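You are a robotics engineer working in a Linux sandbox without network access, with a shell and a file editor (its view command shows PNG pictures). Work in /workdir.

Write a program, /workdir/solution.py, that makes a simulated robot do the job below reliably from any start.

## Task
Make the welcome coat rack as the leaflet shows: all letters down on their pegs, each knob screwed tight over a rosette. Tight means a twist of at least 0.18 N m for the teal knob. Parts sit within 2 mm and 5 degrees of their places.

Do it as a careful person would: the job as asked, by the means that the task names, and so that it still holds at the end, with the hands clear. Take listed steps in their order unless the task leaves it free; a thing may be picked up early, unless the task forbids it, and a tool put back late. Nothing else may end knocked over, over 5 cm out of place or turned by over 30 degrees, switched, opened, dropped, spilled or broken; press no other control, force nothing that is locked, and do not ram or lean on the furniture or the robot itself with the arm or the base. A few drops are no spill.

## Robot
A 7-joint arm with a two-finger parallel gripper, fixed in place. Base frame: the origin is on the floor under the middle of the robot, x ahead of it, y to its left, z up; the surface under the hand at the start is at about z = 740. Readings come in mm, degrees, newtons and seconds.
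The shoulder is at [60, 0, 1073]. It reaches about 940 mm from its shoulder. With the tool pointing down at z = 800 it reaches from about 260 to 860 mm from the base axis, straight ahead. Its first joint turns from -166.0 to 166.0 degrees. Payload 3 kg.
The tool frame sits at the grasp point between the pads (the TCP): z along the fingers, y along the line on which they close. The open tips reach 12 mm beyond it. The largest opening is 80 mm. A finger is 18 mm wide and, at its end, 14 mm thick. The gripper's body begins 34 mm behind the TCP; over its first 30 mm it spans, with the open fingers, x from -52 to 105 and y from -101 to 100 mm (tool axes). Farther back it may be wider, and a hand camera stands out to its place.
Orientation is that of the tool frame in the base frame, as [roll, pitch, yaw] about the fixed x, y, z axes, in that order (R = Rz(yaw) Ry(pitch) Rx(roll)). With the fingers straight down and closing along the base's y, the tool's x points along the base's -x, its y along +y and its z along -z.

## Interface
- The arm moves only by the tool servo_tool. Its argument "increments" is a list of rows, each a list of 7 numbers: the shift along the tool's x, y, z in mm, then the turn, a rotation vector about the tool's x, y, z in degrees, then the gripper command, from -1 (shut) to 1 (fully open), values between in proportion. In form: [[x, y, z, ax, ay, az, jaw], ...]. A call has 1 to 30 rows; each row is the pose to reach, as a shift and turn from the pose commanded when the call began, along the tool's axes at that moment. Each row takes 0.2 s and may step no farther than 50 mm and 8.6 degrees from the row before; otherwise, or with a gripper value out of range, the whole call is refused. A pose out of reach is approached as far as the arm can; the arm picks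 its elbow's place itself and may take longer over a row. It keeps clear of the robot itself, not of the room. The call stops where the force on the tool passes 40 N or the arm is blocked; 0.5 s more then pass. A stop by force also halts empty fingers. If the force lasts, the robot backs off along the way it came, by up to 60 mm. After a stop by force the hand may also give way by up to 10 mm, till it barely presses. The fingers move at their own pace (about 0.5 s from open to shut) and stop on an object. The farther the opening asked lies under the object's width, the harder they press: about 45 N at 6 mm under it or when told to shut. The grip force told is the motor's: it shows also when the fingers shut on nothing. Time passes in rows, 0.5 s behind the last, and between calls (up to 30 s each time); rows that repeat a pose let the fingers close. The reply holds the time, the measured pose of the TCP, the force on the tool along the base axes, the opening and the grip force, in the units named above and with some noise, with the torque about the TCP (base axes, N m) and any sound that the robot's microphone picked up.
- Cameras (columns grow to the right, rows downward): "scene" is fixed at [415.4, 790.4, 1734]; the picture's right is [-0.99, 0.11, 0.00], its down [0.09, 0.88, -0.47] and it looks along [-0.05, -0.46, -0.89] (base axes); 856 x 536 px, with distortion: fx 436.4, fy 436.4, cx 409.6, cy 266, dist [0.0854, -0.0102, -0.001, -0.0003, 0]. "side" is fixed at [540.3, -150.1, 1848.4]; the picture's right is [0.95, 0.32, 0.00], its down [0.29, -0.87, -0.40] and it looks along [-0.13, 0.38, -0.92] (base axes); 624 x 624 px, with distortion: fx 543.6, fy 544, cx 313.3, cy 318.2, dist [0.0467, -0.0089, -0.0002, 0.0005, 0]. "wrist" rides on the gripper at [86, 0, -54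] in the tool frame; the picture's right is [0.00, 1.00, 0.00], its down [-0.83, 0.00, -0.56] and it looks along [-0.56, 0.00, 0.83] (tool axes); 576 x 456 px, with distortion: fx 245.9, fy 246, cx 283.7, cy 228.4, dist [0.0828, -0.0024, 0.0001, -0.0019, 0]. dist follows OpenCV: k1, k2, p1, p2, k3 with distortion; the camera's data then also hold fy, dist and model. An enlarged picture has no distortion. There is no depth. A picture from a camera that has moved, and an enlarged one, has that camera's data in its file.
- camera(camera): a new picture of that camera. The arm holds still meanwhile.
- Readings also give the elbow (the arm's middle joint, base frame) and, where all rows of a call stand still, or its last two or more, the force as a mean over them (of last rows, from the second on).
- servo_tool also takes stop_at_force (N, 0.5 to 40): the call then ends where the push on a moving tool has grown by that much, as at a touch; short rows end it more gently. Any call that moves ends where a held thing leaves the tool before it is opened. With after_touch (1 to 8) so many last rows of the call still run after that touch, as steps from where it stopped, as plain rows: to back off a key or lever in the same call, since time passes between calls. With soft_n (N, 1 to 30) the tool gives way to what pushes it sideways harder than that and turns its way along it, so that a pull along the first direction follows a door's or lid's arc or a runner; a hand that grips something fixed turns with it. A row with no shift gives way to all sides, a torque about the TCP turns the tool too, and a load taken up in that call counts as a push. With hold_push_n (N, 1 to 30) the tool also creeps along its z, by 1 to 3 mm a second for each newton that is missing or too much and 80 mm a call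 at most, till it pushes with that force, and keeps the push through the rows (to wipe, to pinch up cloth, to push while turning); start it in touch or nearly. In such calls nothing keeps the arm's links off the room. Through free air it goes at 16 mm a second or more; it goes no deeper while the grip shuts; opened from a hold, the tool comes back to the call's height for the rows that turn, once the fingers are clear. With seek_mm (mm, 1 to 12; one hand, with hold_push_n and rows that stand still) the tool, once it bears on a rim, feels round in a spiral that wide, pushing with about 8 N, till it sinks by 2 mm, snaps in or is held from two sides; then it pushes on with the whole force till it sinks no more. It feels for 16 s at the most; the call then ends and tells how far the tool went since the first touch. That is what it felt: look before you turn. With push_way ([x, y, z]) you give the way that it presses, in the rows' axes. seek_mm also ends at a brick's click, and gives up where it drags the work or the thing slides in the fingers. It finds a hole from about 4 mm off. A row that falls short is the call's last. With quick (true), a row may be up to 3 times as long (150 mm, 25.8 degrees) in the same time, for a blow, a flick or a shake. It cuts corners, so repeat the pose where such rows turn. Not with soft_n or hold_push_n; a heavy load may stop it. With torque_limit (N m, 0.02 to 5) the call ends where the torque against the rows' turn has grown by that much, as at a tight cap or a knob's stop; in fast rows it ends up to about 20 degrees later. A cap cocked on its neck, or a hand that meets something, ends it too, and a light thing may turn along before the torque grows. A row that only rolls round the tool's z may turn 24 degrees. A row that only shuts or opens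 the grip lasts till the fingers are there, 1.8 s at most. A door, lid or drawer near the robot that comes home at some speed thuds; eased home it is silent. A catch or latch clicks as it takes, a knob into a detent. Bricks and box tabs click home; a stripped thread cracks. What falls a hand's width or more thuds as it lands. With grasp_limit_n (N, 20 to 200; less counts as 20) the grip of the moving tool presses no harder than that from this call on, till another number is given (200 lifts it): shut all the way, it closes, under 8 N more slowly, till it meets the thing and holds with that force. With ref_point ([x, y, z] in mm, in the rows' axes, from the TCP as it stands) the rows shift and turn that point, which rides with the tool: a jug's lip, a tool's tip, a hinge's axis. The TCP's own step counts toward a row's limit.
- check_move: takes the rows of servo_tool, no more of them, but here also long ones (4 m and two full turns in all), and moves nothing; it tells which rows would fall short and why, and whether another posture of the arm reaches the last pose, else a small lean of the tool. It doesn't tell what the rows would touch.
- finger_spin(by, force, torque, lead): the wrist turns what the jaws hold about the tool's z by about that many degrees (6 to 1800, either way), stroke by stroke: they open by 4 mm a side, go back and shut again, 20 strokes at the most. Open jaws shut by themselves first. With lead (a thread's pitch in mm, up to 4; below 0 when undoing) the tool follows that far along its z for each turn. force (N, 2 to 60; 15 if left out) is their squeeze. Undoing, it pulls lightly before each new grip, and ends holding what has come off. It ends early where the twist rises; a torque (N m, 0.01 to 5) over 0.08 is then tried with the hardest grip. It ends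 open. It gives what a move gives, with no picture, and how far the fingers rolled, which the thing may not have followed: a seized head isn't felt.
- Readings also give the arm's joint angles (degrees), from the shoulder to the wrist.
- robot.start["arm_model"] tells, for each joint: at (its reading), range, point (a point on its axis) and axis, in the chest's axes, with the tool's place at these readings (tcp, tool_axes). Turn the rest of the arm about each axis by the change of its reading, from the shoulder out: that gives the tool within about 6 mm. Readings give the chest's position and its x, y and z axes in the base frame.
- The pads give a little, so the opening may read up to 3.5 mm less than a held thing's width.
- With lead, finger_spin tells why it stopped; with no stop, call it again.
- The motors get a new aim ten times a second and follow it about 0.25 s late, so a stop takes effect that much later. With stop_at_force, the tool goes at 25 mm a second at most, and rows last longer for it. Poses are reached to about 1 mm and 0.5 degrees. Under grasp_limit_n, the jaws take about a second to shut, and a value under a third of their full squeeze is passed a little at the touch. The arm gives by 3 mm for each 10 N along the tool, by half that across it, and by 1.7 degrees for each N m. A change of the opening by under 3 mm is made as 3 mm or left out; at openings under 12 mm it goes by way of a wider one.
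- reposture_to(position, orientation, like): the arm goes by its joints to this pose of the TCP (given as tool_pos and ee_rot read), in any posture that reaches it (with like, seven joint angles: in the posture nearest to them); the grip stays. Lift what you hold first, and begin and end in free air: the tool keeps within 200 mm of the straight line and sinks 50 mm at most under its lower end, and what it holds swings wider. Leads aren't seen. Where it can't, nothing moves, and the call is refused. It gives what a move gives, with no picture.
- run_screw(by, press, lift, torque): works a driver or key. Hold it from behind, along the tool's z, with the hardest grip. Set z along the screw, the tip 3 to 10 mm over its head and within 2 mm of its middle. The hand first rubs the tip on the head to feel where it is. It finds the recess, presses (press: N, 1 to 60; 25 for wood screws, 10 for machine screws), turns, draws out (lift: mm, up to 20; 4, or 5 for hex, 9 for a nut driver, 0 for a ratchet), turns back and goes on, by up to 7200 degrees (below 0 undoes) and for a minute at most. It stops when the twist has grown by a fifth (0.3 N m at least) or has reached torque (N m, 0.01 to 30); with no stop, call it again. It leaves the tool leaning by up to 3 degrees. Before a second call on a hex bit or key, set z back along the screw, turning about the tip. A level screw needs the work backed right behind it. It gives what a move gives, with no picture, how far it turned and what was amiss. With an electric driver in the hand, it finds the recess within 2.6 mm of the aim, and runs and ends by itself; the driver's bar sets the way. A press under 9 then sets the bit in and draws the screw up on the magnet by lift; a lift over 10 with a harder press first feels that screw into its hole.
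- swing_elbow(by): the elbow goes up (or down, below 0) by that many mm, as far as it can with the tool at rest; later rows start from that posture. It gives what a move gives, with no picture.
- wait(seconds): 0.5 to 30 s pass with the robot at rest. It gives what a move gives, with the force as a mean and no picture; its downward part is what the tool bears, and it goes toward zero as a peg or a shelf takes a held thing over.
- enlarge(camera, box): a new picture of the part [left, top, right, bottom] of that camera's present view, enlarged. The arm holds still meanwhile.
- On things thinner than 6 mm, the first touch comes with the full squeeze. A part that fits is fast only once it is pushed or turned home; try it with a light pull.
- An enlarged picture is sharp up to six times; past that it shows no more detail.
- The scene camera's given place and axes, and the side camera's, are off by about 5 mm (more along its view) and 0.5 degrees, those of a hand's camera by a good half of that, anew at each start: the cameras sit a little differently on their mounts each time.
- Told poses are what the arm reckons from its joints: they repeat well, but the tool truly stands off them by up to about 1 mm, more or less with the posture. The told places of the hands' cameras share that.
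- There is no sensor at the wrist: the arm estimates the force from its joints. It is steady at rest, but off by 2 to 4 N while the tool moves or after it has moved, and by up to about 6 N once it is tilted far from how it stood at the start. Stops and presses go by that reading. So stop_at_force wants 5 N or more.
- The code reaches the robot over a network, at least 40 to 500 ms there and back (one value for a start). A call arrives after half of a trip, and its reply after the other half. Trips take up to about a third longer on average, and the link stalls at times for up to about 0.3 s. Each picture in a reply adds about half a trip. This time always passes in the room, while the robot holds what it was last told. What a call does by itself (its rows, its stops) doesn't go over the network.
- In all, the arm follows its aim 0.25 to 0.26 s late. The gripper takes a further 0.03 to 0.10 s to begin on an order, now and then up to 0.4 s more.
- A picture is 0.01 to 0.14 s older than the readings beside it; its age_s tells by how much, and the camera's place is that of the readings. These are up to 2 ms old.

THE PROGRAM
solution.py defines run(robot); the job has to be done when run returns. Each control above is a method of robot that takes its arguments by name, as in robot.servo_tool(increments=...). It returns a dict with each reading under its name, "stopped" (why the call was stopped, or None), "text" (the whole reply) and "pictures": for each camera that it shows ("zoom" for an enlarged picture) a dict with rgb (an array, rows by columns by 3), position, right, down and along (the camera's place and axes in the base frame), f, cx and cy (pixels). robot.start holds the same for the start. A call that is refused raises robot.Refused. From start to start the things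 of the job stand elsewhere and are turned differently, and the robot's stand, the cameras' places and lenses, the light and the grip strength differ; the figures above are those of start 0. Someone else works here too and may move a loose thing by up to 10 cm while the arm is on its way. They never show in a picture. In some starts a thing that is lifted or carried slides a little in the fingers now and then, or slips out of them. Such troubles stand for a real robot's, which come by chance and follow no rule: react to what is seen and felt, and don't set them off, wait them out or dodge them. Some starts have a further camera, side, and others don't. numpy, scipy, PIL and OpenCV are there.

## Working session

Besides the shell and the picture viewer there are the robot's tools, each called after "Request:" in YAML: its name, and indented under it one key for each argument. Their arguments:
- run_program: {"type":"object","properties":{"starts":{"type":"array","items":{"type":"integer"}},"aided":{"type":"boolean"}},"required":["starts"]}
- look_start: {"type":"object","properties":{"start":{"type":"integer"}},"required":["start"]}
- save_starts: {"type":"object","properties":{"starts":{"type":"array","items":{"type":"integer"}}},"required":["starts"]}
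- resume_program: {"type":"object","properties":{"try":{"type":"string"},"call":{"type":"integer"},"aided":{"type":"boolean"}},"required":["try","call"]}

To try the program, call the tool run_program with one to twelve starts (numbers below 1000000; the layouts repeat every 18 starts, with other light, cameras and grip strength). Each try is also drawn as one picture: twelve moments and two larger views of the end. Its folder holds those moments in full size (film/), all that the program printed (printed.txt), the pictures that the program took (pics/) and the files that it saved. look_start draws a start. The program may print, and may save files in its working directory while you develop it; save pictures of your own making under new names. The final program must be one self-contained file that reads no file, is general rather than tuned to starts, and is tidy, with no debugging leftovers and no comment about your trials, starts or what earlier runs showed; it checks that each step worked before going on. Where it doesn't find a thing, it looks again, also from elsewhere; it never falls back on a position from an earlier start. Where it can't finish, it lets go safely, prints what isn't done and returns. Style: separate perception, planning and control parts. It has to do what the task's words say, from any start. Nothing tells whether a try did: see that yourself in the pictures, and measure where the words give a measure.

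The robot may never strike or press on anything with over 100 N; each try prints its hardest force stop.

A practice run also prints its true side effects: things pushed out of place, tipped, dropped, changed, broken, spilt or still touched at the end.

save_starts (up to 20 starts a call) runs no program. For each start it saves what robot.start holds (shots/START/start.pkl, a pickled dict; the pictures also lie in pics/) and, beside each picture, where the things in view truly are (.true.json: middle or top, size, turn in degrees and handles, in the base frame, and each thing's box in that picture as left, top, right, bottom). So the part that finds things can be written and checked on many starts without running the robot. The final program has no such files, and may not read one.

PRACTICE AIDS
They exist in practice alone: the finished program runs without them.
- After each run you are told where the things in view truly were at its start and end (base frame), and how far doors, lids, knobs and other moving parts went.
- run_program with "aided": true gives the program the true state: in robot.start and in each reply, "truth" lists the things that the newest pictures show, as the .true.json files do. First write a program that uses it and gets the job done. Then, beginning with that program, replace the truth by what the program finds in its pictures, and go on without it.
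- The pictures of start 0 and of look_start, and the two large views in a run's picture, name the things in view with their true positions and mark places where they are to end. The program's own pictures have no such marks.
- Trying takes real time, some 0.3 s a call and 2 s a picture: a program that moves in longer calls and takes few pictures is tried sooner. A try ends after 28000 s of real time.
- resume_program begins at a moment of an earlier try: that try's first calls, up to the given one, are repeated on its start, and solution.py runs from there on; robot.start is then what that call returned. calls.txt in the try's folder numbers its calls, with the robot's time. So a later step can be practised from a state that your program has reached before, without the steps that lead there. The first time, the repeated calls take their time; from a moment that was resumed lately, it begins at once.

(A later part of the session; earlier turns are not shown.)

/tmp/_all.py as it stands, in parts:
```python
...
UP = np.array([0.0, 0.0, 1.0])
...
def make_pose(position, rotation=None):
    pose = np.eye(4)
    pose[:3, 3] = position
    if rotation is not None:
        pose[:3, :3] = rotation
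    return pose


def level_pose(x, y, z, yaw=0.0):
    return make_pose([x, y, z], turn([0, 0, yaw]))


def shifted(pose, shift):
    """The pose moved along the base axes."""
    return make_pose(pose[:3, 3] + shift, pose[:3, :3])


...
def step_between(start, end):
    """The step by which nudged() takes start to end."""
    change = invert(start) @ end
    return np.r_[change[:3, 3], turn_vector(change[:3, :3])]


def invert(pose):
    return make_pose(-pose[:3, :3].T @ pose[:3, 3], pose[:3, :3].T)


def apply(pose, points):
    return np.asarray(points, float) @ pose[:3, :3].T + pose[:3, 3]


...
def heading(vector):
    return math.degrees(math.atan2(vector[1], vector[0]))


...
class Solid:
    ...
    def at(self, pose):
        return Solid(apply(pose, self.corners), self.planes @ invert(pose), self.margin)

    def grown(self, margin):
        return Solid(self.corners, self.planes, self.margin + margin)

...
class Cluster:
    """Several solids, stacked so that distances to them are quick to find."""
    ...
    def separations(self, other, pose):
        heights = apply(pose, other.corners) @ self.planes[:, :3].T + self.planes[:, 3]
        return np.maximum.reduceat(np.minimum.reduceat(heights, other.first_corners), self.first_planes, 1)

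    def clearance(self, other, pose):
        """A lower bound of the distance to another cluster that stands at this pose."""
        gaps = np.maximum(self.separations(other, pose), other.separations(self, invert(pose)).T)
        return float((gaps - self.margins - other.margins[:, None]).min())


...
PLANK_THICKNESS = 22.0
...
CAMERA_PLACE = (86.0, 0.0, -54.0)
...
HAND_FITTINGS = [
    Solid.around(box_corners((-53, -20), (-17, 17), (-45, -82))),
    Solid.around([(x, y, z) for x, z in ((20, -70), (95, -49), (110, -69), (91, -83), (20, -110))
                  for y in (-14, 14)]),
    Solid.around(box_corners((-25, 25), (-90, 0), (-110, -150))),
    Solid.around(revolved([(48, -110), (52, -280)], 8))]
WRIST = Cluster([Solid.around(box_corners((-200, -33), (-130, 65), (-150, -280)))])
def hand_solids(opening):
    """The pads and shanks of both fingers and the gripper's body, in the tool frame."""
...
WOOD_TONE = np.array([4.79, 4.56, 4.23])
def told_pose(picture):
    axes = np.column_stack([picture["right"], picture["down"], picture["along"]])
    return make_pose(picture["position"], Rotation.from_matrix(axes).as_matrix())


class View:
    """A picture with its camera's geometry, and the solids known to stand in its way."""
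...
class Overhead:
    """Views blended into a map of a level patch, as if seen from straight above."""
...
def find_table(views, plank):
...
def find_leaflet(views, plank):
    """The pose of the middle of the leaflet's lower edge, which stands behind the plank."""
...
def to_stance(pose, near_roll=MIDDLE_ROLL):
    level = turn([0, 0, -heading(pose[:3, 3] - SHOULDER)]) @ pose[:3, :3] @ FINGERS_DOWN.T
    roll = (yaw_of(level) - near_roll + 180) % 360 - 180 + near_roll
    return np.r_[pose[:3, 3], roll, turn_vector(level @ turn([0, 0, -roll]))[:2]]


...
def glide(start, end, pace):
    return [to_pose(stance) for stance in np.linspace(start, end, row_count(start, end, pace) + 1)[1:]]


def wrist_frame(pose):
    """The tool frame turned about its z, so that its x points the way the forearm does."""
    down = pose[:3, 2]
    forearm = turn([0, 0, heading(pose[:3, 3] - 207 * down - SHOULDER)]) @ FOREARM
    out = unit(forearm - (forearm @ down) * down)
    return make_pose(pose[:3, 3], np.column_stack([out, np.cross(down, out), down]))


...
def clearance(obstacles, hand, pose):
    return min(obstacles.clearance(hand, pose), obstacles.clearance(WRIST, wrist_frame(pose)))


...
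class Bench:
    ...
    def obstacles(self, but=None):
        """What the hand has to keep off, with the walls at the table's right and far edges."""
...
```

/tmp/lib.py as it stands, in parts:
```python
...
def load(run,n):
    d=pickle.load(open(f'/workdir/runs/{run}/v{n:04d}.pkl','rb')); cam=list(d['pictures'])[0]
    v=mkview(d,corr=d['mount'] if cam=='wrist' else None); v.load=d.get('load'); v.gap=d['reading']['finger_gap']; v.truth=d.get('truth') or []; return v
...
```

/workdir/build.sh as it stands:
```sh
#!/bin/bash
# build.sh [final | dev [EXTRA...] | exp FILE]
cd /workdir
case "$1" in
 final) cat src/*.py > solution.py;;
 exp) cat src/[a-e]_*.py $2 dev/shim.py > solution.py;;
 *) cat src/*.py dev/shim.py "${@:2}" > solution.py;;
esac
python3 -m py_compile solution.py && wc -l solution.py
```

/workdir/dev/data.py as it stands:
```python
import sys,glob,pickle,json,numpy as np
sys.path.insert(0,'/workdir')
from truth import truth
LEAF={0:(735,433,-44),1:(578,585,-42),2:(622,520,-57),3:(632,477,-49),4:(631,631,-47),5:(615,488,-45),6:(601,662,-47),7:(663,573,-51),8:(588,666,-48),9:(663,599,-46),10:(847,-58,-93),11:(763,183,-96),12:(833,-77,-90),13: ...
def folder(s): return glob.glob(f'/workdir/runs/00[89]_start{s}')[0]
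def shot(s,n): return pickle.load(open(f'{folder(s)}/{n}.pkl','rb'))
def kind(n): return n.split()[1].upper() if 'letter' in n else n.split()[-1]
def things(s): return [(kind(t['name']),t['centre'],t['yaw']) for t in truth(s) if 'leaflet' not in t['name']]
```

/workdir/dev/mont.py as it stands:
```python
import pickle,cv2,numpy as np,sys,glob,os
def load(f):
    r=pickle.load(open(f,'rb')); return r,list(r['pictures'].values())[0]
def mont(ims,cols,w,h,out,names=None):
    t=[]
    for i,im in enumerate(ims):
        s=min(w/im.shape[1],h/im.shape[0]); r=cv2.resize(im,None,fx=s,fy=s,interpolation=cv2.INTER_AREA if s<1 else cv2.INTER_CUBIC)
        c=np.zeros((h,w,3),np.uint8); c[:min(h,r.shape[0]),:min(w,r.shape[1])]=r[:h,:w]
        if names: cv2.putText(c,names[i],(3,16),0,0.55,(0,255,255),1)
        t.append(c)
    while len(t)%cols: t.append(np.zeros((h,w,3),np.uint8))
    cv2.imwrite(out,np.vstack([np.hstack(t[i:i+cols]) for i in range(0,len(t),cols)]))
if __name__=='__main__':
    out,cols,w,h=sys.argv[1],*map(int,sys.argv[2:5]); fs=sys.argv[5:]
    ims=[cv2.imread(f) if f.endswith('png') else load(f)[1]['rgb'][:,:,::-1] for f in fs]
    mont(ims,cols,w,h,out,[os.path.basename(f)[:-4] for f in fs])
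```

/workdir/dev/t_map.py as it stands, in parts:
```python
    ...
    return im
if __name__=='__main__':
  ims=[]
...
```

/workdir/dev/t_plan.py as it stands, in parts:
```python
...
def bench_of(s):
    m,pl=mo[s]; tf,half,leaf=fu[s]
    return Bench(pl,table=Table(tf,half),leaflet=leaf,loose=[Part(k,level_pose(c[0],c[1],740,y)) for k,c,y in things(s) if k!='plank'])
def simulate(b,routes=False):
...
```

```bash
cd /workdir/dev; cat lib.py; cat > t_r13.py <<'EOF'
from t_plan import *
import t_plan
_pr=plan_route
def pr(b,a,g,opening,load=None):
    r=_pr(b,a,g,opening,load)
    hand=Cluster(hand_solids(opening)+HAND_FITTINGS+([load.solid] if load else [])); ob=b.obstacles()
    ps=[p for u,v in zip([a]+r,r) for p in glide(u,v,10)]
    cs=[clearance(ob,hand,p) for p in ps]
    if min(cs)<4:
        p=ps[int(np.argmin(cs))]
        print('route', a.round(0), [x.round(0) for x in r], 'load', bool(load))
        print('  at', to_stance(p).round(0), np.argmin(cs), len(cs))
        for name,cl,pp in (('hand',hand,p),('wrist',WRIST,wrist_frame(p))):
            gaps=np.maximum(ob.separations(cl,pp), cl.separations(ob,invert(pp)).T)-ob.margins-cl.margins[:,None]
            i,j=np.unravel_index(gaps.argmin(),gaps.shape); print('  ',name,'solid',i,'obstacle',j,'of',gaps.shape[1],gaps.min().round(1))
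        print('  ',np.round(cs).astype(int))
    return r
t_plan.plan_route=pr
for s in (12,13): simulate(bench_of(s),True)
EOF
python3 t_r13.py
```

```text
import glob,os,sys
sys.path.insert(0,'/workdir/dev')
_src=''.join(open(f).read() for f in sorted(glob.glob('/workdir/src/*.py')))
open('/tmp/_all.py','w').write(_src)
exec(compile(_src,'/tmp/_all.py','exec'))
from data import *
from mont import mont
import time
np.set_printoptions(precision=2,suppress=True,linewidth=200)
def tool_of(rd): return make_pose(rd["tool_pos"], Rotation.from_euler("xyz", rd["ee_rot"], degrees=True).as_matrix())
def mkview(r,rd=None,corr=None):
    rd=rd or r['reading']; T=tool_of(rd); p=list(r['pictures'].values())[0]
    v=View(p,None,[b.grown(1.5).at(T) for b in hand_solids(rd['finger_gap'])]); v.rgb=p['rgb']; v.tool=T
    if corr is not None: v.pose=nudged(v.pose,corr) if corr.shape==(6,) else T@corr
    return v
def overlay(v,shape,pose,screens=(),scale=2,im=None,crop=False):
    im=cv2.resize(v.rgb[:,:,::-1],None,fx=scale,fy=scale,interpolation=cv2.INTER_CUBIC) if im is None else im
    px,n,sc,m=expected_edges(v,shape,pose,pose,screens)
    off=nearest_edges(v,px,n,1.5+2.5*sc)
    for p,o,s in zip(px,off,sc):
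        c=(0,255,0) if abs(o)<s else (0,0,255) if np.isfinite(o) else (255,0,255)
        q=((p+.5)*scale-.5); cv2.circle(im,(int(q[0]*16),int(q[1]*16)),20,c,-1,cv2.LINE_AA,4)
    if crop:
        lo=np.maximum((px.min(0)-12)*scale,0).astype(int); hi=((px.max(0)+12)*scale).astype(int); im=im[lo[1]:hi[1],lo[0]:hi[0]]
    return im
SH=np.array([60,0,1073.])
def true_plank(s):
    k,c,y=[t for t in things(s) if t[0]=='plank'][0]; return level_pose(c[0],c[1],762,y)
def load(run,n):
    d=pickle.load(open(f'/workdir/runs/{run}/v{n:04d}.pkl','rb')); cam=list(d['pictures'])[0]
    v=mkview(d,corr=d['mount'] if cam=='wrist' else None); v.load=d.get('load'); v.gap=d['reading']['finger_gap']; v.truth=d.get('truth') or []; return v
def tposes(v,name):
    out=[]
    for t in v.truth:
        if name in t['name']:
            c=t['centre']; dz={'plank':1,'knob':-18,'rosette':-5}.get(t['name'].split()[-1],-8); out.append(level_pose(c[0],c[1],c[2]+dz,t['yaw']))
    return out
def sheet(ims,cols,w,h,path='/tmp/m.png'): mont(ims,cols,w,h,path)
route [ 585. -145.  818.  105.   -0.    0.] [array([705., 273., 818., 310., -17., -14.]), array([822., 217., 818., 310., -17., -14.]), array([822., 217., 799., 310., -17., -14.])] load False
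  at [822. 217. 818. 310. -17. -14.] 56 59
   hand solid 4 obstacle 1 of 34 1.0
   wrist solid 0 obstacle 1 of 34 60.5
   [28 28 28 28 28 28 27 27 27 26 26 25 25 24 24 23 23 22 22 21 21 21 20 20 20 19 19 19 19 18 18 26 25 25 26 29 32 35 36 37 38 39 40 43 49 45 41 37 33 29 25 21 17 13  9  5  1  1  1]
route [389. 336. 819. 164.   0.   0.] [array([352., 212., 819., 164.,   0.,   0.]), array([751., 303., 819.,  76.,  35.,  -9.]), array([766., 351., 819.,  76.,  35.,  -9.]), array([766., 351., 800.,  76.,  35.,  -9.])] load False
  at [751. 303. 819.  76.  35.  -9.] 53 61
   hand solid 8 obstacle 32 of 34 -0.2
   wrist solid 0 obstacle 32 of 34 40.7
   [24 24 24 24 25 29 34 34 34 40 43 43 45 43 44 44 45 40 39 38 38 37 37 32 25 22 21 20 20 20 20 20 18 18 17 17 17 17 18 18 18 18 18 19 21 31 30 23 16  9  9 13  8  0  4  8  9  6  2  2  2]
route [766. 351. 800.  76.  35.  -9.] [array([732., 301., 800.,  78.,  35.,  -8.]), array([732., 301., 799.,  78.,  35.,  -8.])] load True
  at [761. 344. 800.  76.  35.  -9.] 0 8
   hand solid 4 obstacle 1 of 33 3.3
   wrist solid 0 obstacle 31 of 33 55.2
   [ 3  5  6  8  9 10  8  8]
```

```bash
cd /workdir; ./build.sh final; cp solution.py dev/final_v4.py; rm -rf dev/src_v4; cp -r src dev/src_v4; df -h /workdir | tail -1
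```

```text
1982 solution.py
/dev/vda        252G  9.1G   73G  12% /
```

Request:
run_program:
  starts: [131,132,133,134,135,136,137,138,139,140]

```text
start 131: the simulator could not run this start; take another

start 132: the simulator could not run this start; take another

start 133: the simulator could not run this start; take another

start 134: the simulator could not run this start; take another

start 135: the simulator could not run this start; take another

start 136: the simulator could not run this start; take another

start 137: the simulator could not run this start; take another

start 138: the simulator could not run this start; take another

start 139: the simulator could not run this start; take another

start 140: the program ran to its end; ended at 884 s after 394 calls; force stops 0; side effects: none; picture: runs/045_start140/film.png
truly, at the start (base frame, mm): blue plank middle [530.0, 247.0, 761.0], turned -45.0 degrees; wooden w letter middle [336.0, 536.0, 748.0], turned 30.0 degrees; wooden e letter middle [302.0, 293.0, 748.0], turned -151.0 degrees; wooden l letter middle [409.0, 677.0, 748.0], turned -45.0 degrees; wooden c letter middle [477.0, 589.0, 748.0], turned 45.0 degrees; wooden o letter middle [180.0, 472.0, 748.0], turned -107.0 degrees; wooden m letter middle [217.0, 368.0, 748.0], turned 41.0 degrees; wooden e letter middle [301.0, 447.0, 748.0], turned -152.0 degrees; gilt rosette middle [561.0, 24.0, 745.0], turned -100.0 degrees; gilt rosette middle [791.0, 105.0, 745.0], turned 28.0 degrees; gilt rosette middle [604.0, 366.0, 745.0], turned -2.0 degrees; teal knob middle [670.0, -32.0, 758.0], turned 6.0 degrees; teal knob middle [696.0, -125.0, 758.0], turned 48.0 degrees; teal knob middle [722.0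, 266.0, 758.0], turned -86.0 degrees
truly, at the end (base frame, mm): blue plank middle [530.0, 247.0, 761.0], turned -45.0 degrees; wooden w letter middle [437.0, 392.0, 770.0], turned -45.0 degrees; wooden e letter middle [302.0, 293.0, 748.0], turned -151.0 degrees; wooden l letter middle [184.0, 513.0, 748.0], turned -111.0 degrees; wooden c letter middle [477.0, 589.0, 748.0], turned 45.0 degrees; wooden o letter middle [180.0, 472.0, 748.0], turned -107.0 degrees; wooden m letter middle [217.0, 368.0, 748.0], turned 41.0 degrees; wooden e letter middle [483.0, 346.0, 770.0], turned -45.0 degrees; gilt rosette middle [561.0, 24.0, 745.0], turned -100.0 degrees; gilt rosette middle [791.0, 105.0, 745.0], turned 28.0 degrees; gilt rosette middle [604.0, 366.0, 745.0], turned -2.0 degrees; teal knob middle [670.0, -32.0, 758.0], turned 6.0 degrees; teal knob middle [696.0, -125.0, 758.0], turned 48.0 degrees; teal knob middle [722.0, 266.0, 758.0], turned -86.0 degrees; coat rack leaflet middle [795.0, 401.0, 873.0], turned -45.0 degrees
Stopped: no L is within reach.
Not fitted: L, C, O, M, E, rosette, rosette, rosette, knob, knob, knob
```

```bash
cd /workdir; cmp solution.py dev/final_v4.py && echo same; ls runs | tail -14; ls runs/045_start140; cat runs/045_start140/printed.txt; wc -l runs/045_start140/calls.txt; sed -n 40,110p runs/045_start140/calls.txt | cut -c1-200; free -m; ps aux --sort=-%mem | head -5
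```

```text
same
043_start6
044_start11
044_start16
044_start4
045_start131
045_start132
045_start133
045_start134
045_start135
045_start136
045_start137
045_start138
045_start139
045_start140
calls.txt
film
film.png
pics
printed.txt
solution.py
Stopped: no L is within reach.
Not fitted: L, C, O, M, E, rosette, rosette, rosette, knob, knob, knob
394 runs/045_start140/calls.txt
40 88.6 s servo_tool
41 88.9 s camera
42 90.2 s servo_tool
43 92.8 s servo_tool
44 94.0 s servo_tool
45 95.4 s servo_tool
46 96.8 s servo_tool
47 98.2 s servo_tool
48 100.8 s servo_tool
49 105.5 s servo_tool
50 107.3 s servo_tool
51 107.6 s camera
52 109.5 s servo_tool
53 116.3 s servo_tool
54 118.9 s servo_tool
55 119.3 s camera
56 120.7 s servo_tool
57 123.2 s servo_tool
58 124.4 s servo_tool
59 126.7 s servo_tool
60 131.5 s servo_tool
61 133.3 s servo_tool
62 133.6 s camera
63 135.5 s servo_tool
64 138.9 s servo_tool
65 142.3 s reposture_to
66 144.1 s reposture_to
67 144.3 s camera
68 147.2 s reposture_to
69 147.5 s camera
70 149.6 s reposture_to
71 149.9 s camera
72 151.8 s reposture_to
73 152.1 s camera
74 154.1 s reposture_to
75 154.4 s camera
76 156.4 s reposture_to
77 156.7 s camera
78 172.1 s reposture_to
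79 175.0 s servo_tool
80 176.4 s servo_tool
81 177.6 s servo_tool
82 177.9 s camera
83 182.7 s servo_tool
84 183.9 s servo_tool
85 184.2 s camera
86 185.7 s servo_tool
87 187.0 s servo_tool
88 190.5 s servo_tool
89 195.2 s reposture_to
90 198.0 s servo_tool
91 199.4 s servo_tool
92 200.6 s servo_tool
93 200.9 s camera
94 210.7 s servo_tool
95 211.0 s camera
96 212.4 s servo_tool
97 217.0 s servo_tool
98 217.3 s camera
99 222.1 s servo_tool
100 223.3 s servo_tool
101 223.6 s camera
102 232.2 s servo_tool
103 233.6 s servo_tool
104 233.9 s camera
105 238.8 s servo_tool
106 240.0 s servo_tool
107 240.2 s camera
108 241.7 s servo_tool
109 246.3 s servo_tool
110 246.6 s camera
               total        used        free      shared  buff/cache   available
Mem:            3984         303        3736          13         137        3681
Swap:              0           0           0
USER       PID %CPU %MEM    VSZ   RSS TTY      STAT START   TIME COMMAND
root         1  0.3  0.3  66212 14256 ?        S<Ll Jan01   4:00 /process_api --firecracker-init --addr 0.0.0.0:2024 --max-ws-buffer-size 32768 --block-local-connections --log-vsock-port 5002 --control-vsock-port 5001 --listen-vsock-port 2024 --tcp-readiness-only --auth-required
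agent      451  0.0  0.1   6020  5020 ?        Ss   Jan01   0:00 bash /dev/fd/3
agent    12866  0.0  0.1   7112  4236 ?        R    05:17   0:00 ps aux --sort=-%mem
```

View /workdir/runs/045_start140/film.png

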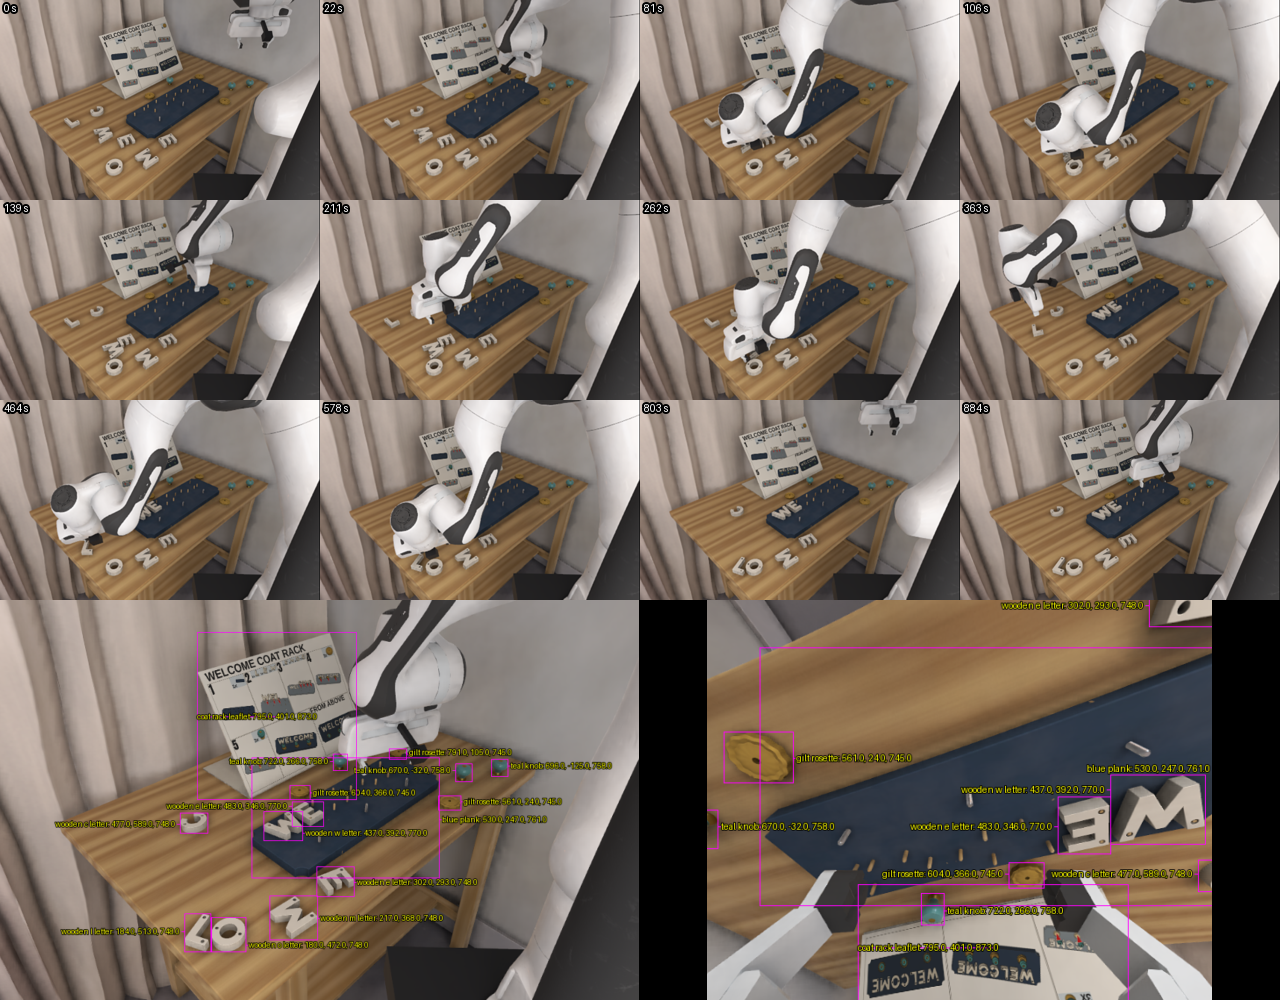

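```bash
cd /workdir; for s in 131 135 139; do echo == $s; ls -la runs/045_start$s runs/045_start$s/* | head -14; cat runs/045_start$s/printed.txt 2>/dev/null | head; tail -2 runs/045_start$s/calls.txt 2>/dev/null; done; ls runs/045_start140/pics | head -5; ls runs/045_start140/pics | wc -l; cat dev/t_pics.py; cat dev/t_track.py
```

```text
== 131
-rw-r--r-- 1 agent agent     0 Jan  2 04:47 runs/045_start131/printed.txt
-rw-r--r-- 1 agent agent 89923 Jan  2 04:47 runs/045_start131/solution.py

runs/045_start131:
total 120
drwxr-xr-x   4 agent agent  4096 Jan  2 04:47 .
drwxr-xr-x 144 agent agent  4096 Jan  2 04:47 ..
drwxr-xr-x   2 agent agent 20480 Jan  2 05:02 .link
drwxr-xr-x   2 agent agent  4096 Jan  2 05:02 pics
-rw-r--r--   1 agent agent     0 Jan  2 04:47 printed.txt
-rw-r--r--   1 agent agent 89923 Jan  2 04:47 solution.py

runs/045_start131/pics:
total 22304
== 135
-rw-r--r-- 1 agent agent     0 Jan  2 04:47 runs/045_start135/printed.txt
-rw-r--r-- 1 agent agent 89923 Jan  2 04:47 runs/045_start135/solution.py

runs/045_start135:
total 124
drwxr-xr-x   4 agent agent  4096 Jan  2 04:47 .
drwxr-xr-x 144 agent agent  4096 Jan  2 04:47 ..
drwxr-xr-x   2 agent agent 20480 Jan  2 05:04 .link
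drwxr-xr-x   2 agent agent  4096 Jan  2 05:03 pics
-rw-r--r--   1 agent agent     0 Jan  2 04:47 printed.txt
-rw-r--r--   1 agent agent 89923 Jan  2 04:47 solution.py

runs/045_start135/pics:
total 24540
== 139
-rw-r--r-- 1 agent agent     0 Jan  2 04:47 runs/045_start139/printed.txt
-rw-r--r-- 1 agent agent 89923 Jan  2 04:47 runs/045_start139/solution.py

runs/045_start139:
total 120
drwxr-xr-x   4 agent agent  4096 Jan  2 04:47 .
drwxr-xr-x 144 agent agent  4096 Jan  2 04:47 ..
drwxr-xr-x   2 agent agent 20480 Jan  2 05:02 .link
drwxr-xr-x   2 agent agent  4096 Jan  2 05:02 pics
-rw-r--r--   1 agent agent     0 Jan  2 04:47 printed.txt
-rw-r--r--   1 agent agent 89923 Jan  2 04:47 solution.py

runs/045_start139/pics:
total 24444
000_scene.json
000_scene.png
000_side.json
000_side.png
000_wrist.json
222
import sys,glob,cv2,json,numpy as np
from mont import mont
run=sys.argv[1]; calls=[l.split() for l in open(f'/workdir/runs/{run}/calls.txt')]
cams=[int(c[0]) for c in calls if c[-1]=='camera']
fs=[f for f in sorted(glob.glob(f'/workdir/runs/{run}/pics/*.png')) if '/000_' not in f]
print(len(cams),len(fs),fs[:2])
ims=[]
for n in map(int,sys.argv[2:]):
    f=fs[cams.index(n)]; im=cv2.imread(f); cv2.putText(im,f'#{n}',(5,30),0,1,(0,255,255),2); ims.append(im)
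mont(ims,3,432,342,'/tmp/m.png')
from lib import *
import json
from PIL import Image
run=sys.argv[1]; x,y,yaw=map(float,sys.argv[2:5])
calls=[l.split() for l in open(f'/workdir/runs/{run}/calls.txt')]
cams=[(int(c[0]),c[1]) for c in calls if c[-1]=='camera']; fs=[f for f in sorted(glob.glob(f'/workdir/runs/{run}/pics/*.png')) if '/000_' not in f]
g=level_pose(x,y,762,yaw)
for (n,t),f in zip(cams,fs):
    if 'wrist' not in f: continue
    p=json.load(open(f[:-4]+'.json')); p['rgb']=np.array(Image.open(f).convert('RGB'))
    v=View(p)
    if np.linalg.norm(v.eye[:2]-g[:2,3])>260: continue
    ft=fit_shape([v],PLANK,g,np.array([5,5,1.5,.2,.2,1.]))
    print(n,t,'eye',v.eye.round(),f'{ft.support:.2f}/{ft.edge_count} {ft.pose[:2,3].round()} {heading(ft.pose[:3,0]):.1f}')
```

```bash
cd /workdir; awk '{printf "%s:%s:%s ", $1,int($2),substr($4,1,3)} NR%16==0{print ""}' runs/045_start140/calls.txt | sed -n 9,30p; ls runs/045_start140/film
```

```text
129:285:cam 130:290:ser 131:292:ser 132:292:cam 133:294:ser 134:296:ser 135:298:ser 136:299:ser 137:302:ser 138:307:ser 139:309:ser 140:309:cam 141:310:ser 142:312:ser 143:313:ser 144:318:ser 
145:320:ser 146:321:ser 147:322:cam 148:325:ser 149:329:ser 150:330:cam 151:331:ser 152:333:ser 153:335:ser 154:336:ser 155:339:ser 156:344:ser 157:346:ser 158:346:cam 159:350:ser 160:351:ser 
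161:352:cam 162:353:ser 163:356:ser 164:356:cam 165:358:ser 166:362:ser 167:362:cam 168:364:ser 169:368:ser 170:369:cam 171:377:ser 172:380:ser 173:382:rep 174:384:rep 175:384:cam 176:387:rep 
177:388:cam 178:390:rep 179:390:cam 180:392:rep 181:392:cam 182:394:rep 183:394:cam 184:397:rep 185:397:cam 186:416:rep 187:419:ser 188:421:ser 189:422:ser 190:422:cam 191:424:ser 192:426:ser 
193:428:ser 194:430:ser 195:435:ser 196:437:ser 197:437:cam 198:440:ser 199:441:ser 200:442:cam 201:443:ser 202:446:ser 203:447:ser 204:448:ser 205:452:ser 206:457:ser 207:458:ser 208:459:cam 
209:461:ser 210:462:ser 211:462:cam 212:463:ser 213:466:ser 214:467:ser 215:469:ser 216:470:ser 217:471:ser 218:474:ser 219:479:ser 220:481:ser 221:481:cam 222:483:ser 223:485:ser 224:485:cam 
225:487:ser 226:489:ser 227:490:cam 228:495:ser 229:496:ser 230:496:cam 231:501:ser 232:502:ser 233:502:cam 234:510:ser 235:513:ser 236:515:rep 237:517:rep 238:517:cam 239:520:rep 240:521:cam 
241:523:rep 242:523:cam 243:526:rep 244:526:cam 245:528:rep 246:528:cam 247:531:rep 248:531:cam 249:549:rep 250:552:ser 251:554:ser 252:554:cam 253:555:ser 254:558:ser 255:559:ser 256:561:ser 
257:566:ser 258:568:ser 259:568:cam 260:570:ser 261:571:ser 262:571:cam 263:573:ser 264:575:ser 265:576:ser 266:578:ser 267:579:ser 268:581:ser 269:586:ser 270:588:ser 271:588:cam 272:590:ser 
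273:593:ser 274:597:rep 275:598:rep 276:599:cam 277:602:rep 278:602:cam 279:604:rep 280:604:cam 281:606:rep 282:607:cam 283:609:rep 284:609:cam 285:611:rep 286:611:cam 287:627:rep 288:630:ser 
289:631:ser 290:633:ser 291:633:cam 292:638:ser 293:639:ser 294:639:cam 295:641:ser 296:642:ser 297:645:ser 298:649:rep 299:652:ser 300:653:ser 301:654:ser 302:654:cam 303:663:ser 304:665:ser 
305:665:cam 306:666:ser 307:671:ser 308:671:cam 309:676:ser 310:677:ser 311:677:cam 312:685:ser 313:688:ser 314:690:rep 315:692:rep 316:692:cam 317:695:rep 318:696:cam 319:698:rep 320:699:cam 
321:701:rep 322:701:cam 323:703:rep 324:703:cam 325:705:rep 326:706:cam 327:722:rep 328:725:ser 329:727:ser 330:728:ser 331:728:cam 332:729:ser 333:734:ser 334:734:cam 335:736:ser 336:738:ser 
337:741:ser 338:745:rep 339:747:ser 340:749:ser 341:750:ser 342:750:cam 343:758:ser 344:760:ser 345:761:cam 346:766:ser 347:767:ser 348:767:cam 349:772:ser 350:773:ser 351:773:cam 352:781:ser 
353:784:ser 354:786:rep 355:788:rep 356:788:cam 357:792:rep 358:792:cam 359:795:rep 360:795:cam 361:798:rep 362:798:cam 363:800:rep 364:800:cam 365:803:rep 366:803:cam 367:819:rep 368:822:ser 
369:824:ser 370:825:ser 371:825:cam 372:826:ser 373:831:ser 374:831:cam 375:833:ser 376:834:ser 377:837:ser 378:841:rep 379:844:ser 380:845:ser 381:846:ser 382:846:cam 383:856:ser 384:857:ser 
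385:857:cam 386:862:ser 387:863:ser 388:863:cam 389:865:ser 390:869:ser 391:870:cam 392:877:ser 393:881:ser 394:884:rep 00_0s.png
01_22s.png
02_81s.png
03_106s.png
04_139s.png
05_211s.png
06_262s.png
07_363s.png
08_464s.png
09_578s.png
10_803s.png
11_884s.png
```

```bash
cd /workdir/dev; python3 t_pics.py 045_start140 161 164 170 190 197 200 208 211 221 224 227 252; cp /tmp/m.png /tmp/m1.png;  python3 t_pics.py 045_start140 259 262 271 291 302 305 331 334 342; cp /tmp/m.png /tmp/m2.png
```

```text
108 108 ['/workdir/runs/045_start140/pics/003_wrist.png', '/workdir/runs/045_start140/pics/004_scene.png']
108 108 ['/workdir/runs/045_start140/pics/003_wrist.png', '/workdir/runs/045_start140/pics/004_scene.png']
```

View /tmp/m1.png

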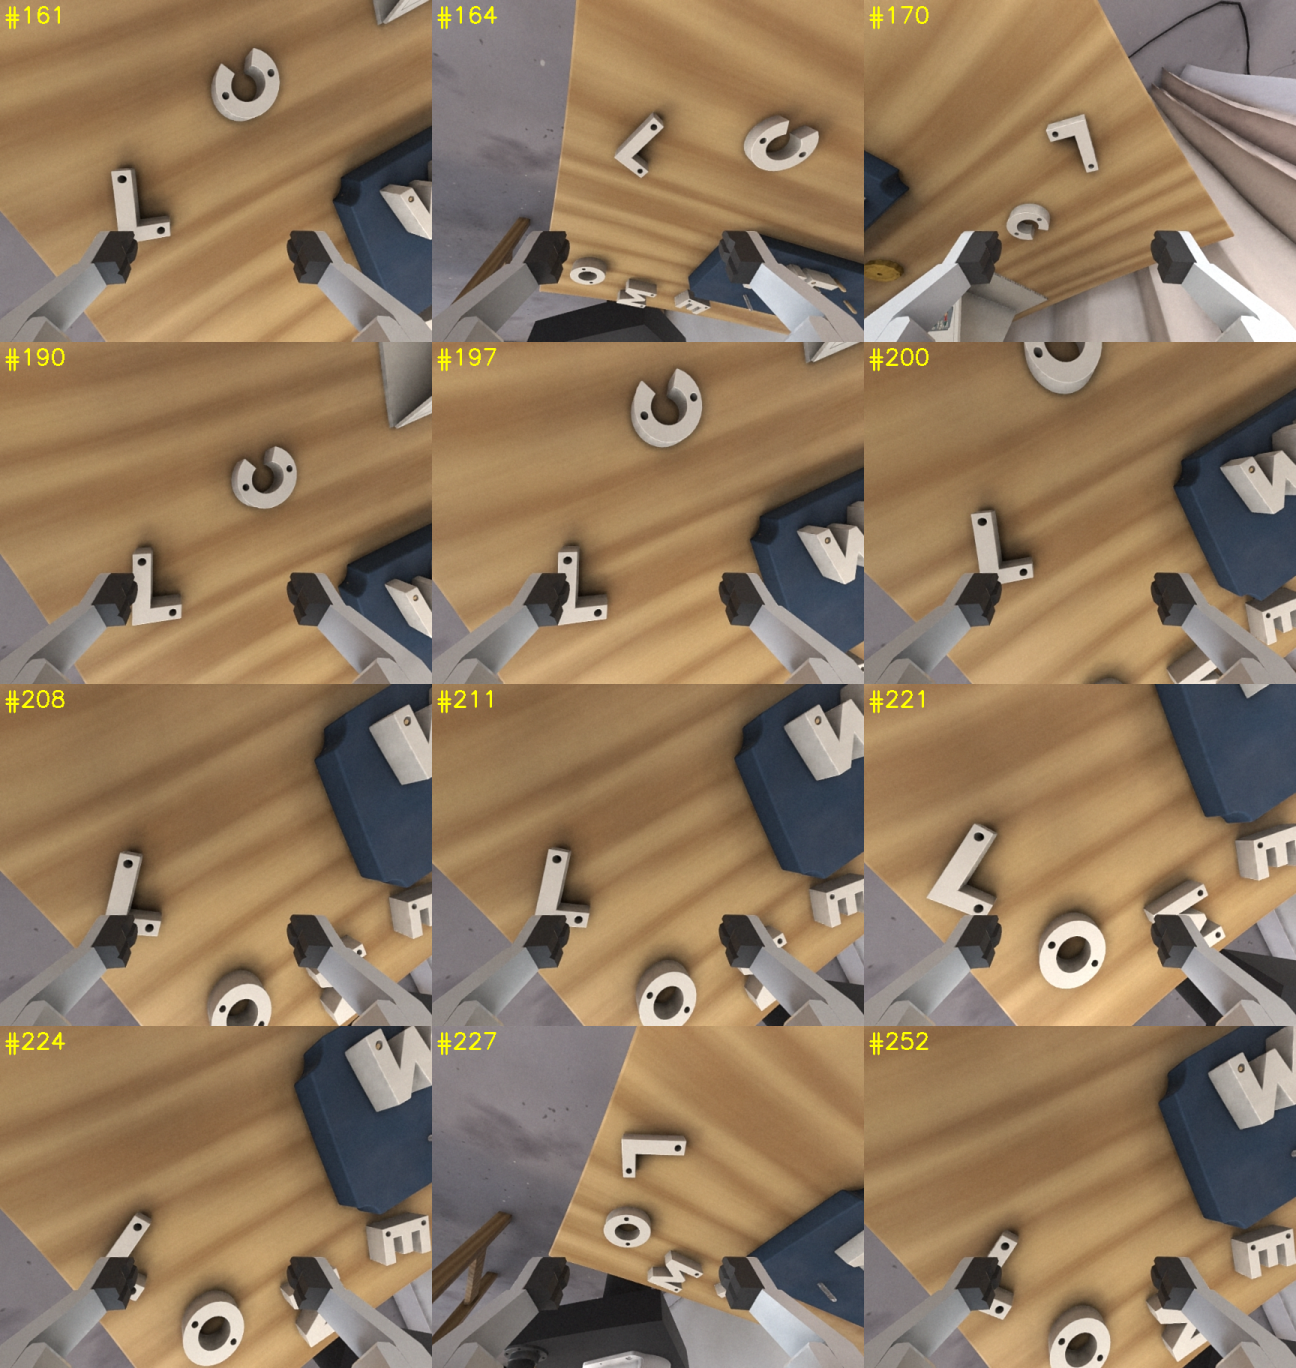

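View /tmp/m2.png

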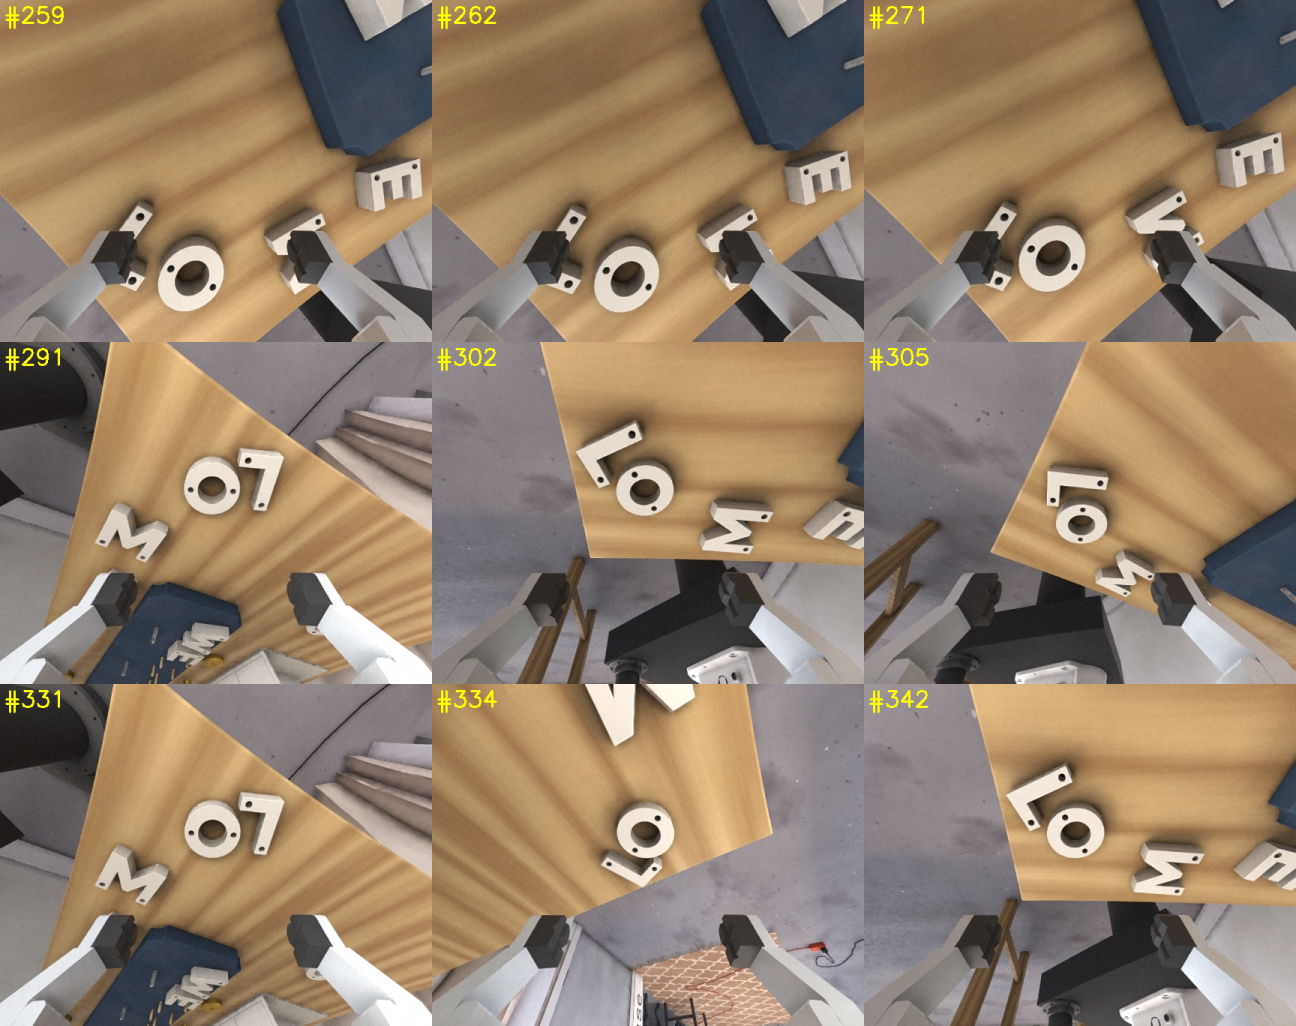

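```bash
cd /workdir/dev; cat t_124.py | head -40; head -32 ../runs/045_start140/calls.txt | awk '{printf "%s:%s ", $1,substr($4,1,3)}'; ls ../runs/045_start140/pics | head -40 | tr '\n' ' '; cat ../runs/045_start140/pics/003_wrist.json
```

```text
from t_map import *
b=bench_of(16)
for s in b.seats[:6]: s.filled=True
b.loose=[p for p in b.loose if p.kind in ROUND_KINDS]
p=Part('E',level_pose(461,793,740,36)); b.loose.append(p)
P=Planner(b,b.seats[6]); t0=time.time(); t=P.plan(180); print(time.time()-t0, t and (t.cost,t.grip.hooks,to_stance(t.pick_pose),spare_reach(t.pick_pose),level_distance(t.goal,p.pose)))
ob=b.obstacles(but=p); body=Cluster([SHAPES['E'].solid]); out=heading(p.pose[:3,3]-SHOULDER); allr=[]
for bearing in range(-45,46,15):
    pull=-turn([0,0,out+bearing])[:,0]; rows=[]
    for g in make_hooks('E',pull@p.pose[:3,:2]):
        T=p.pose@g.pose; st=to_stance(T); r=(spare_reach(T),spare_roll(T),ob.clearance(hand_cluster(80.),T),ob.clearance(WRIST,wrist_frame(T)),clearance(ob,hand_cluster(80.),backed_off(T,42)),clearance(ob,hand_cluster(80.),shifted(T,30*pull)))
        rows.append((min(r),*r,st[3],-st[5],st[4])); allr.append((min(r),T))
    rows.sort(reverse=True)
    if rows: print(bearing,len(rows),[int(ob.clearance(body,shifted(p.pose,d*pull))) for d in (0,20,40)],[tuple(int(x) for x in r[1:]) for r in rows[:3]])
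T=max(allr,key=lambda x:x[0])[1]
mont([draw(b,[x.at(T).corners for x in hand_solids(80)+HAND_FITTINGS]+[apply(wrist_frame(T),WRIST.corners)])],1,1050,750,'/tmp/m.png')
1:ser 2:rep 3:cam 4:cam 5:rep 6:cam 7:ser 8:cam 9:ser 10:cam 11:ser 12:cam 13:ser 14:cam 15:rep 16:cam 17:rep 18:cam 19:rep 20:cam 21:rep 22:cam 23:rep 24:cam 25:rep 26:cam 27:rep 28:ser 29:ser 30:cam 31:ser 32:ser 000_scene.json 000_scene.png 000_side.json 000_side.png 000_wrist.json 000_wrist.png 003_wrist.json 003_wrist.png 004_scene.json 004_scene.png 006_wrist.json 006_wrist.png 009_wrist.json 009_wrist.png 011_wrist.json 011_wrist.png 014_wrist.json 014_wrist.png 017_wrist.json 017_wrist.png 019_wrist.json 019_wrist.png 022_wrist.json 022_wrist.png 024_wrist.json 024_wrist.png 026_wrist.json 026_wrist.png 029_wrist.json 029_wrist.png 031_wrist.json 031_wrist.png 036_wrist.json 036_wrist.png 047_wrist.json 047_wrist.png 051_wrist.json 051_wrist.png 064_wrist.json 064_wrist.png {"position": [352.1, -14.9, 1098.4], "right": [0.0487, 0.9988, 0.0008], "down": [0.8248, -0.0407, 0.564], "along": [0.5633, -0.0268, -0.8258], "f": 245.9, "cx": 283.7, "cy": 228.4, "fy": 246.0, "dist": [0.0828, -0.0024, 0.0001, -0.0019, 0], "model": "radial", "age_s": 0.039}
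```

```bash
cd /workdir/dev; cat t_map.py | head -30; cat > t_140.py <<'EOF'
from t_map import *
import json
from PIL import Image
def run_views(run):
    calls=[l.split() for l in open(f'/workdir/runs/{run}/calls.txt')]
    cams=[int(c[0]) for c in calls if c[-1]=='camera']; fs=[f for f in sorted(glob.glob(f'/workdir/runs/{run}/pics/*.png')) if '/000_' not in f]
    mount=make_pose(CAMERA_PLACE,Rotation.from_matrix(np.array([[0,1,0],[-.83,0,-.56],[-.56,0,.83]]).T).as_matrix())
    def get(n):
        f=fs[cams.index(n)]; p=json.load(open(f[:-4]+'.json')); p['rgb']=np.array(Image.open(f).convert('RGB'))
        T=told_pose(p)@invert(mount); v=View(p,None,[s.grown(1.5).at(T) for s in hand_solids(84.5)]); v.rgb=p['rgb']; return v
    return get
if __name__=='__main__':
    get=run_views('045_start140'); pl=level_pose(530,247,762,-45)
    views=[get(n) for n in (16,18,20,22,24,26)]
    print([v.wood for v in views])
    t=find_table(views,pl); print(t.half,apply(invert(pl),t.frame[:3,3]),heading(t.frame[:3,0])); tf,half,leaf=fu[14]; print(half,apply(invert(pl),tf[:3,3]),heading(tf[:3,0]))
    for ns in ((16,18,20,22,24,26),(175,177,179,181,183,185)):
        vs=[get(n) for n in ns]; l=find_leaflet(vs,pl); print('leaflet',step_between(pl,l),step_between(pl,leaf))
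    frame = shifted(pl @ level_pose(0, 100, 0), -PLANK_THICKNESS * UP)
    top = Overhead(views, frame, (1500, 1100), 3.0)
    wood = top.seen & (np.abs(top.red - top.blue) < 0.22) & (top.red > -0.9)
    im=np.uint8(np.clip(np.exp(top.tones+WOOD_TONE)*1.2,0,255))[::-1,:,::-1]
    cv2.imwrite('/tmp/m.png',np.hstack([im,np.dstack([np.uint8(wood[::-1])*255]*3)]))
EOF
python3 t_140.py
```

```text
from t_plan import *
def draw(b,extra=(),S=0.62):
    im=np.full((500,700,3),255,np.uint8); T=invert(b.table.frame)
    def px(P): q=apply(T,P); return np.int32(np.c_[350+q[:,0]*S,220-q[:,1]*S])
    def poly(P,c,t=1): cv2.polylines(im,[cv2.convexHull(px(P))],True,c,t,cv2.LINE_AA)
    poly(apply(b.table.frame,box_corners(*(b.table.half[:,None]*[-1,1]),(0,))),(0,0,0))
    poly(PLANK.solid.at(b.plank).corners,(255,0,0)); poly(LEAFLET.at(b.leaflet).corners,(128,128,128))
    for r in (740,800): cv2.polylines(im,[px(at_height(arc(r,r,count=200,centre=SHOULDER[:2]),740))],True,(0,200,200))
    for p in b.loose:
        if p.kind in LETTER_OUTLINES: cv2.fillPoly(im,[px(apply(p.pose,at_height(o,0))) for o in LETTER_OUTLINES[p.kind]],(0,0,200))
        else: poly(p.solid.corners,(0,150,200) if p.kind=='rosette' else (120,120,0),2)
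    for P in extra: poly(P,(0,160,0))
    return im
if __name__=='__main__':
  ims=[]
  for s,k in ((1,'E'),(2,'L'),(7,'O'),(9,'C'),(13,'rosette'),(15,'C'),(16,'E'),(16,'knob'),(17,'rosette')):
    b=bench_of(s); p=max((p for p in b.loose if p.kind==k),key=lambda p:np.linalg.norm(p.pose[:2,3]-SHOULDER[:2]))
    im=draw(b,[apply(p.pose,at_height(arc(50,50),0))]); cv2.putText(im,f'{s} {k}',(5,20),0,.7,(0,0,0)); ims.append(im)
    ob=b.obstacles(but=p); rows=[]
    for g in ALL_GRIPS[k]:
        T=p.pose@g.pose; st=to_stance(T); rows.append((min(spare_reach(T),spare_roll(T),clearance(ob,hand_cluster(g.opening),T)),spare_reach(T),spare_roll(T),ob.clearance(hand_cluster(g.opening),T),ob.clearance(WRIST,wrist_frame(T)),st[3],-st[5]))
    print(s,k,'R%.0f'%np.linalg.norm(p.pose[:2,3]-SHOULDER[:2]),'edge %.0f'%b.table.margin(p.pose[:3,3]),[tuple(int(x) for x in r[1:]) for r in sorted(rows,reverse=True)[:4]])
  mont(ims,3,660,470,'/tmp/m.png')
[array([5.16, 4.93, 4.58], dtype=float32), array([5.13, 4.91, 4.54], dtype=float32), array([5.09, 4.87, 4.51], dtype=float32), array([5.04, 4.82, 4.49], dtype=float32), array([4.93, 4.7 , 4.37], dtype=float32), array([5.02, 4.8 , 4.47], dtype=float32)]
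[478.42 310.  ] [ -1.72 106.38 -22.  ] -45.50000000000001
[478.1 310.1] [ -0.59 107.77 -22.56] -45.34384256997982
leaflet [ 78. 199. -22.   0.   0.   0.] [ 82.24 199.2  -22.93  -0.24  -0.01   0.16]
leaflet [ 78. 199. -22.   0.   0.   0.] [ 82.24 199.2  -22.93  -0.24  -0.01   0.16]
```

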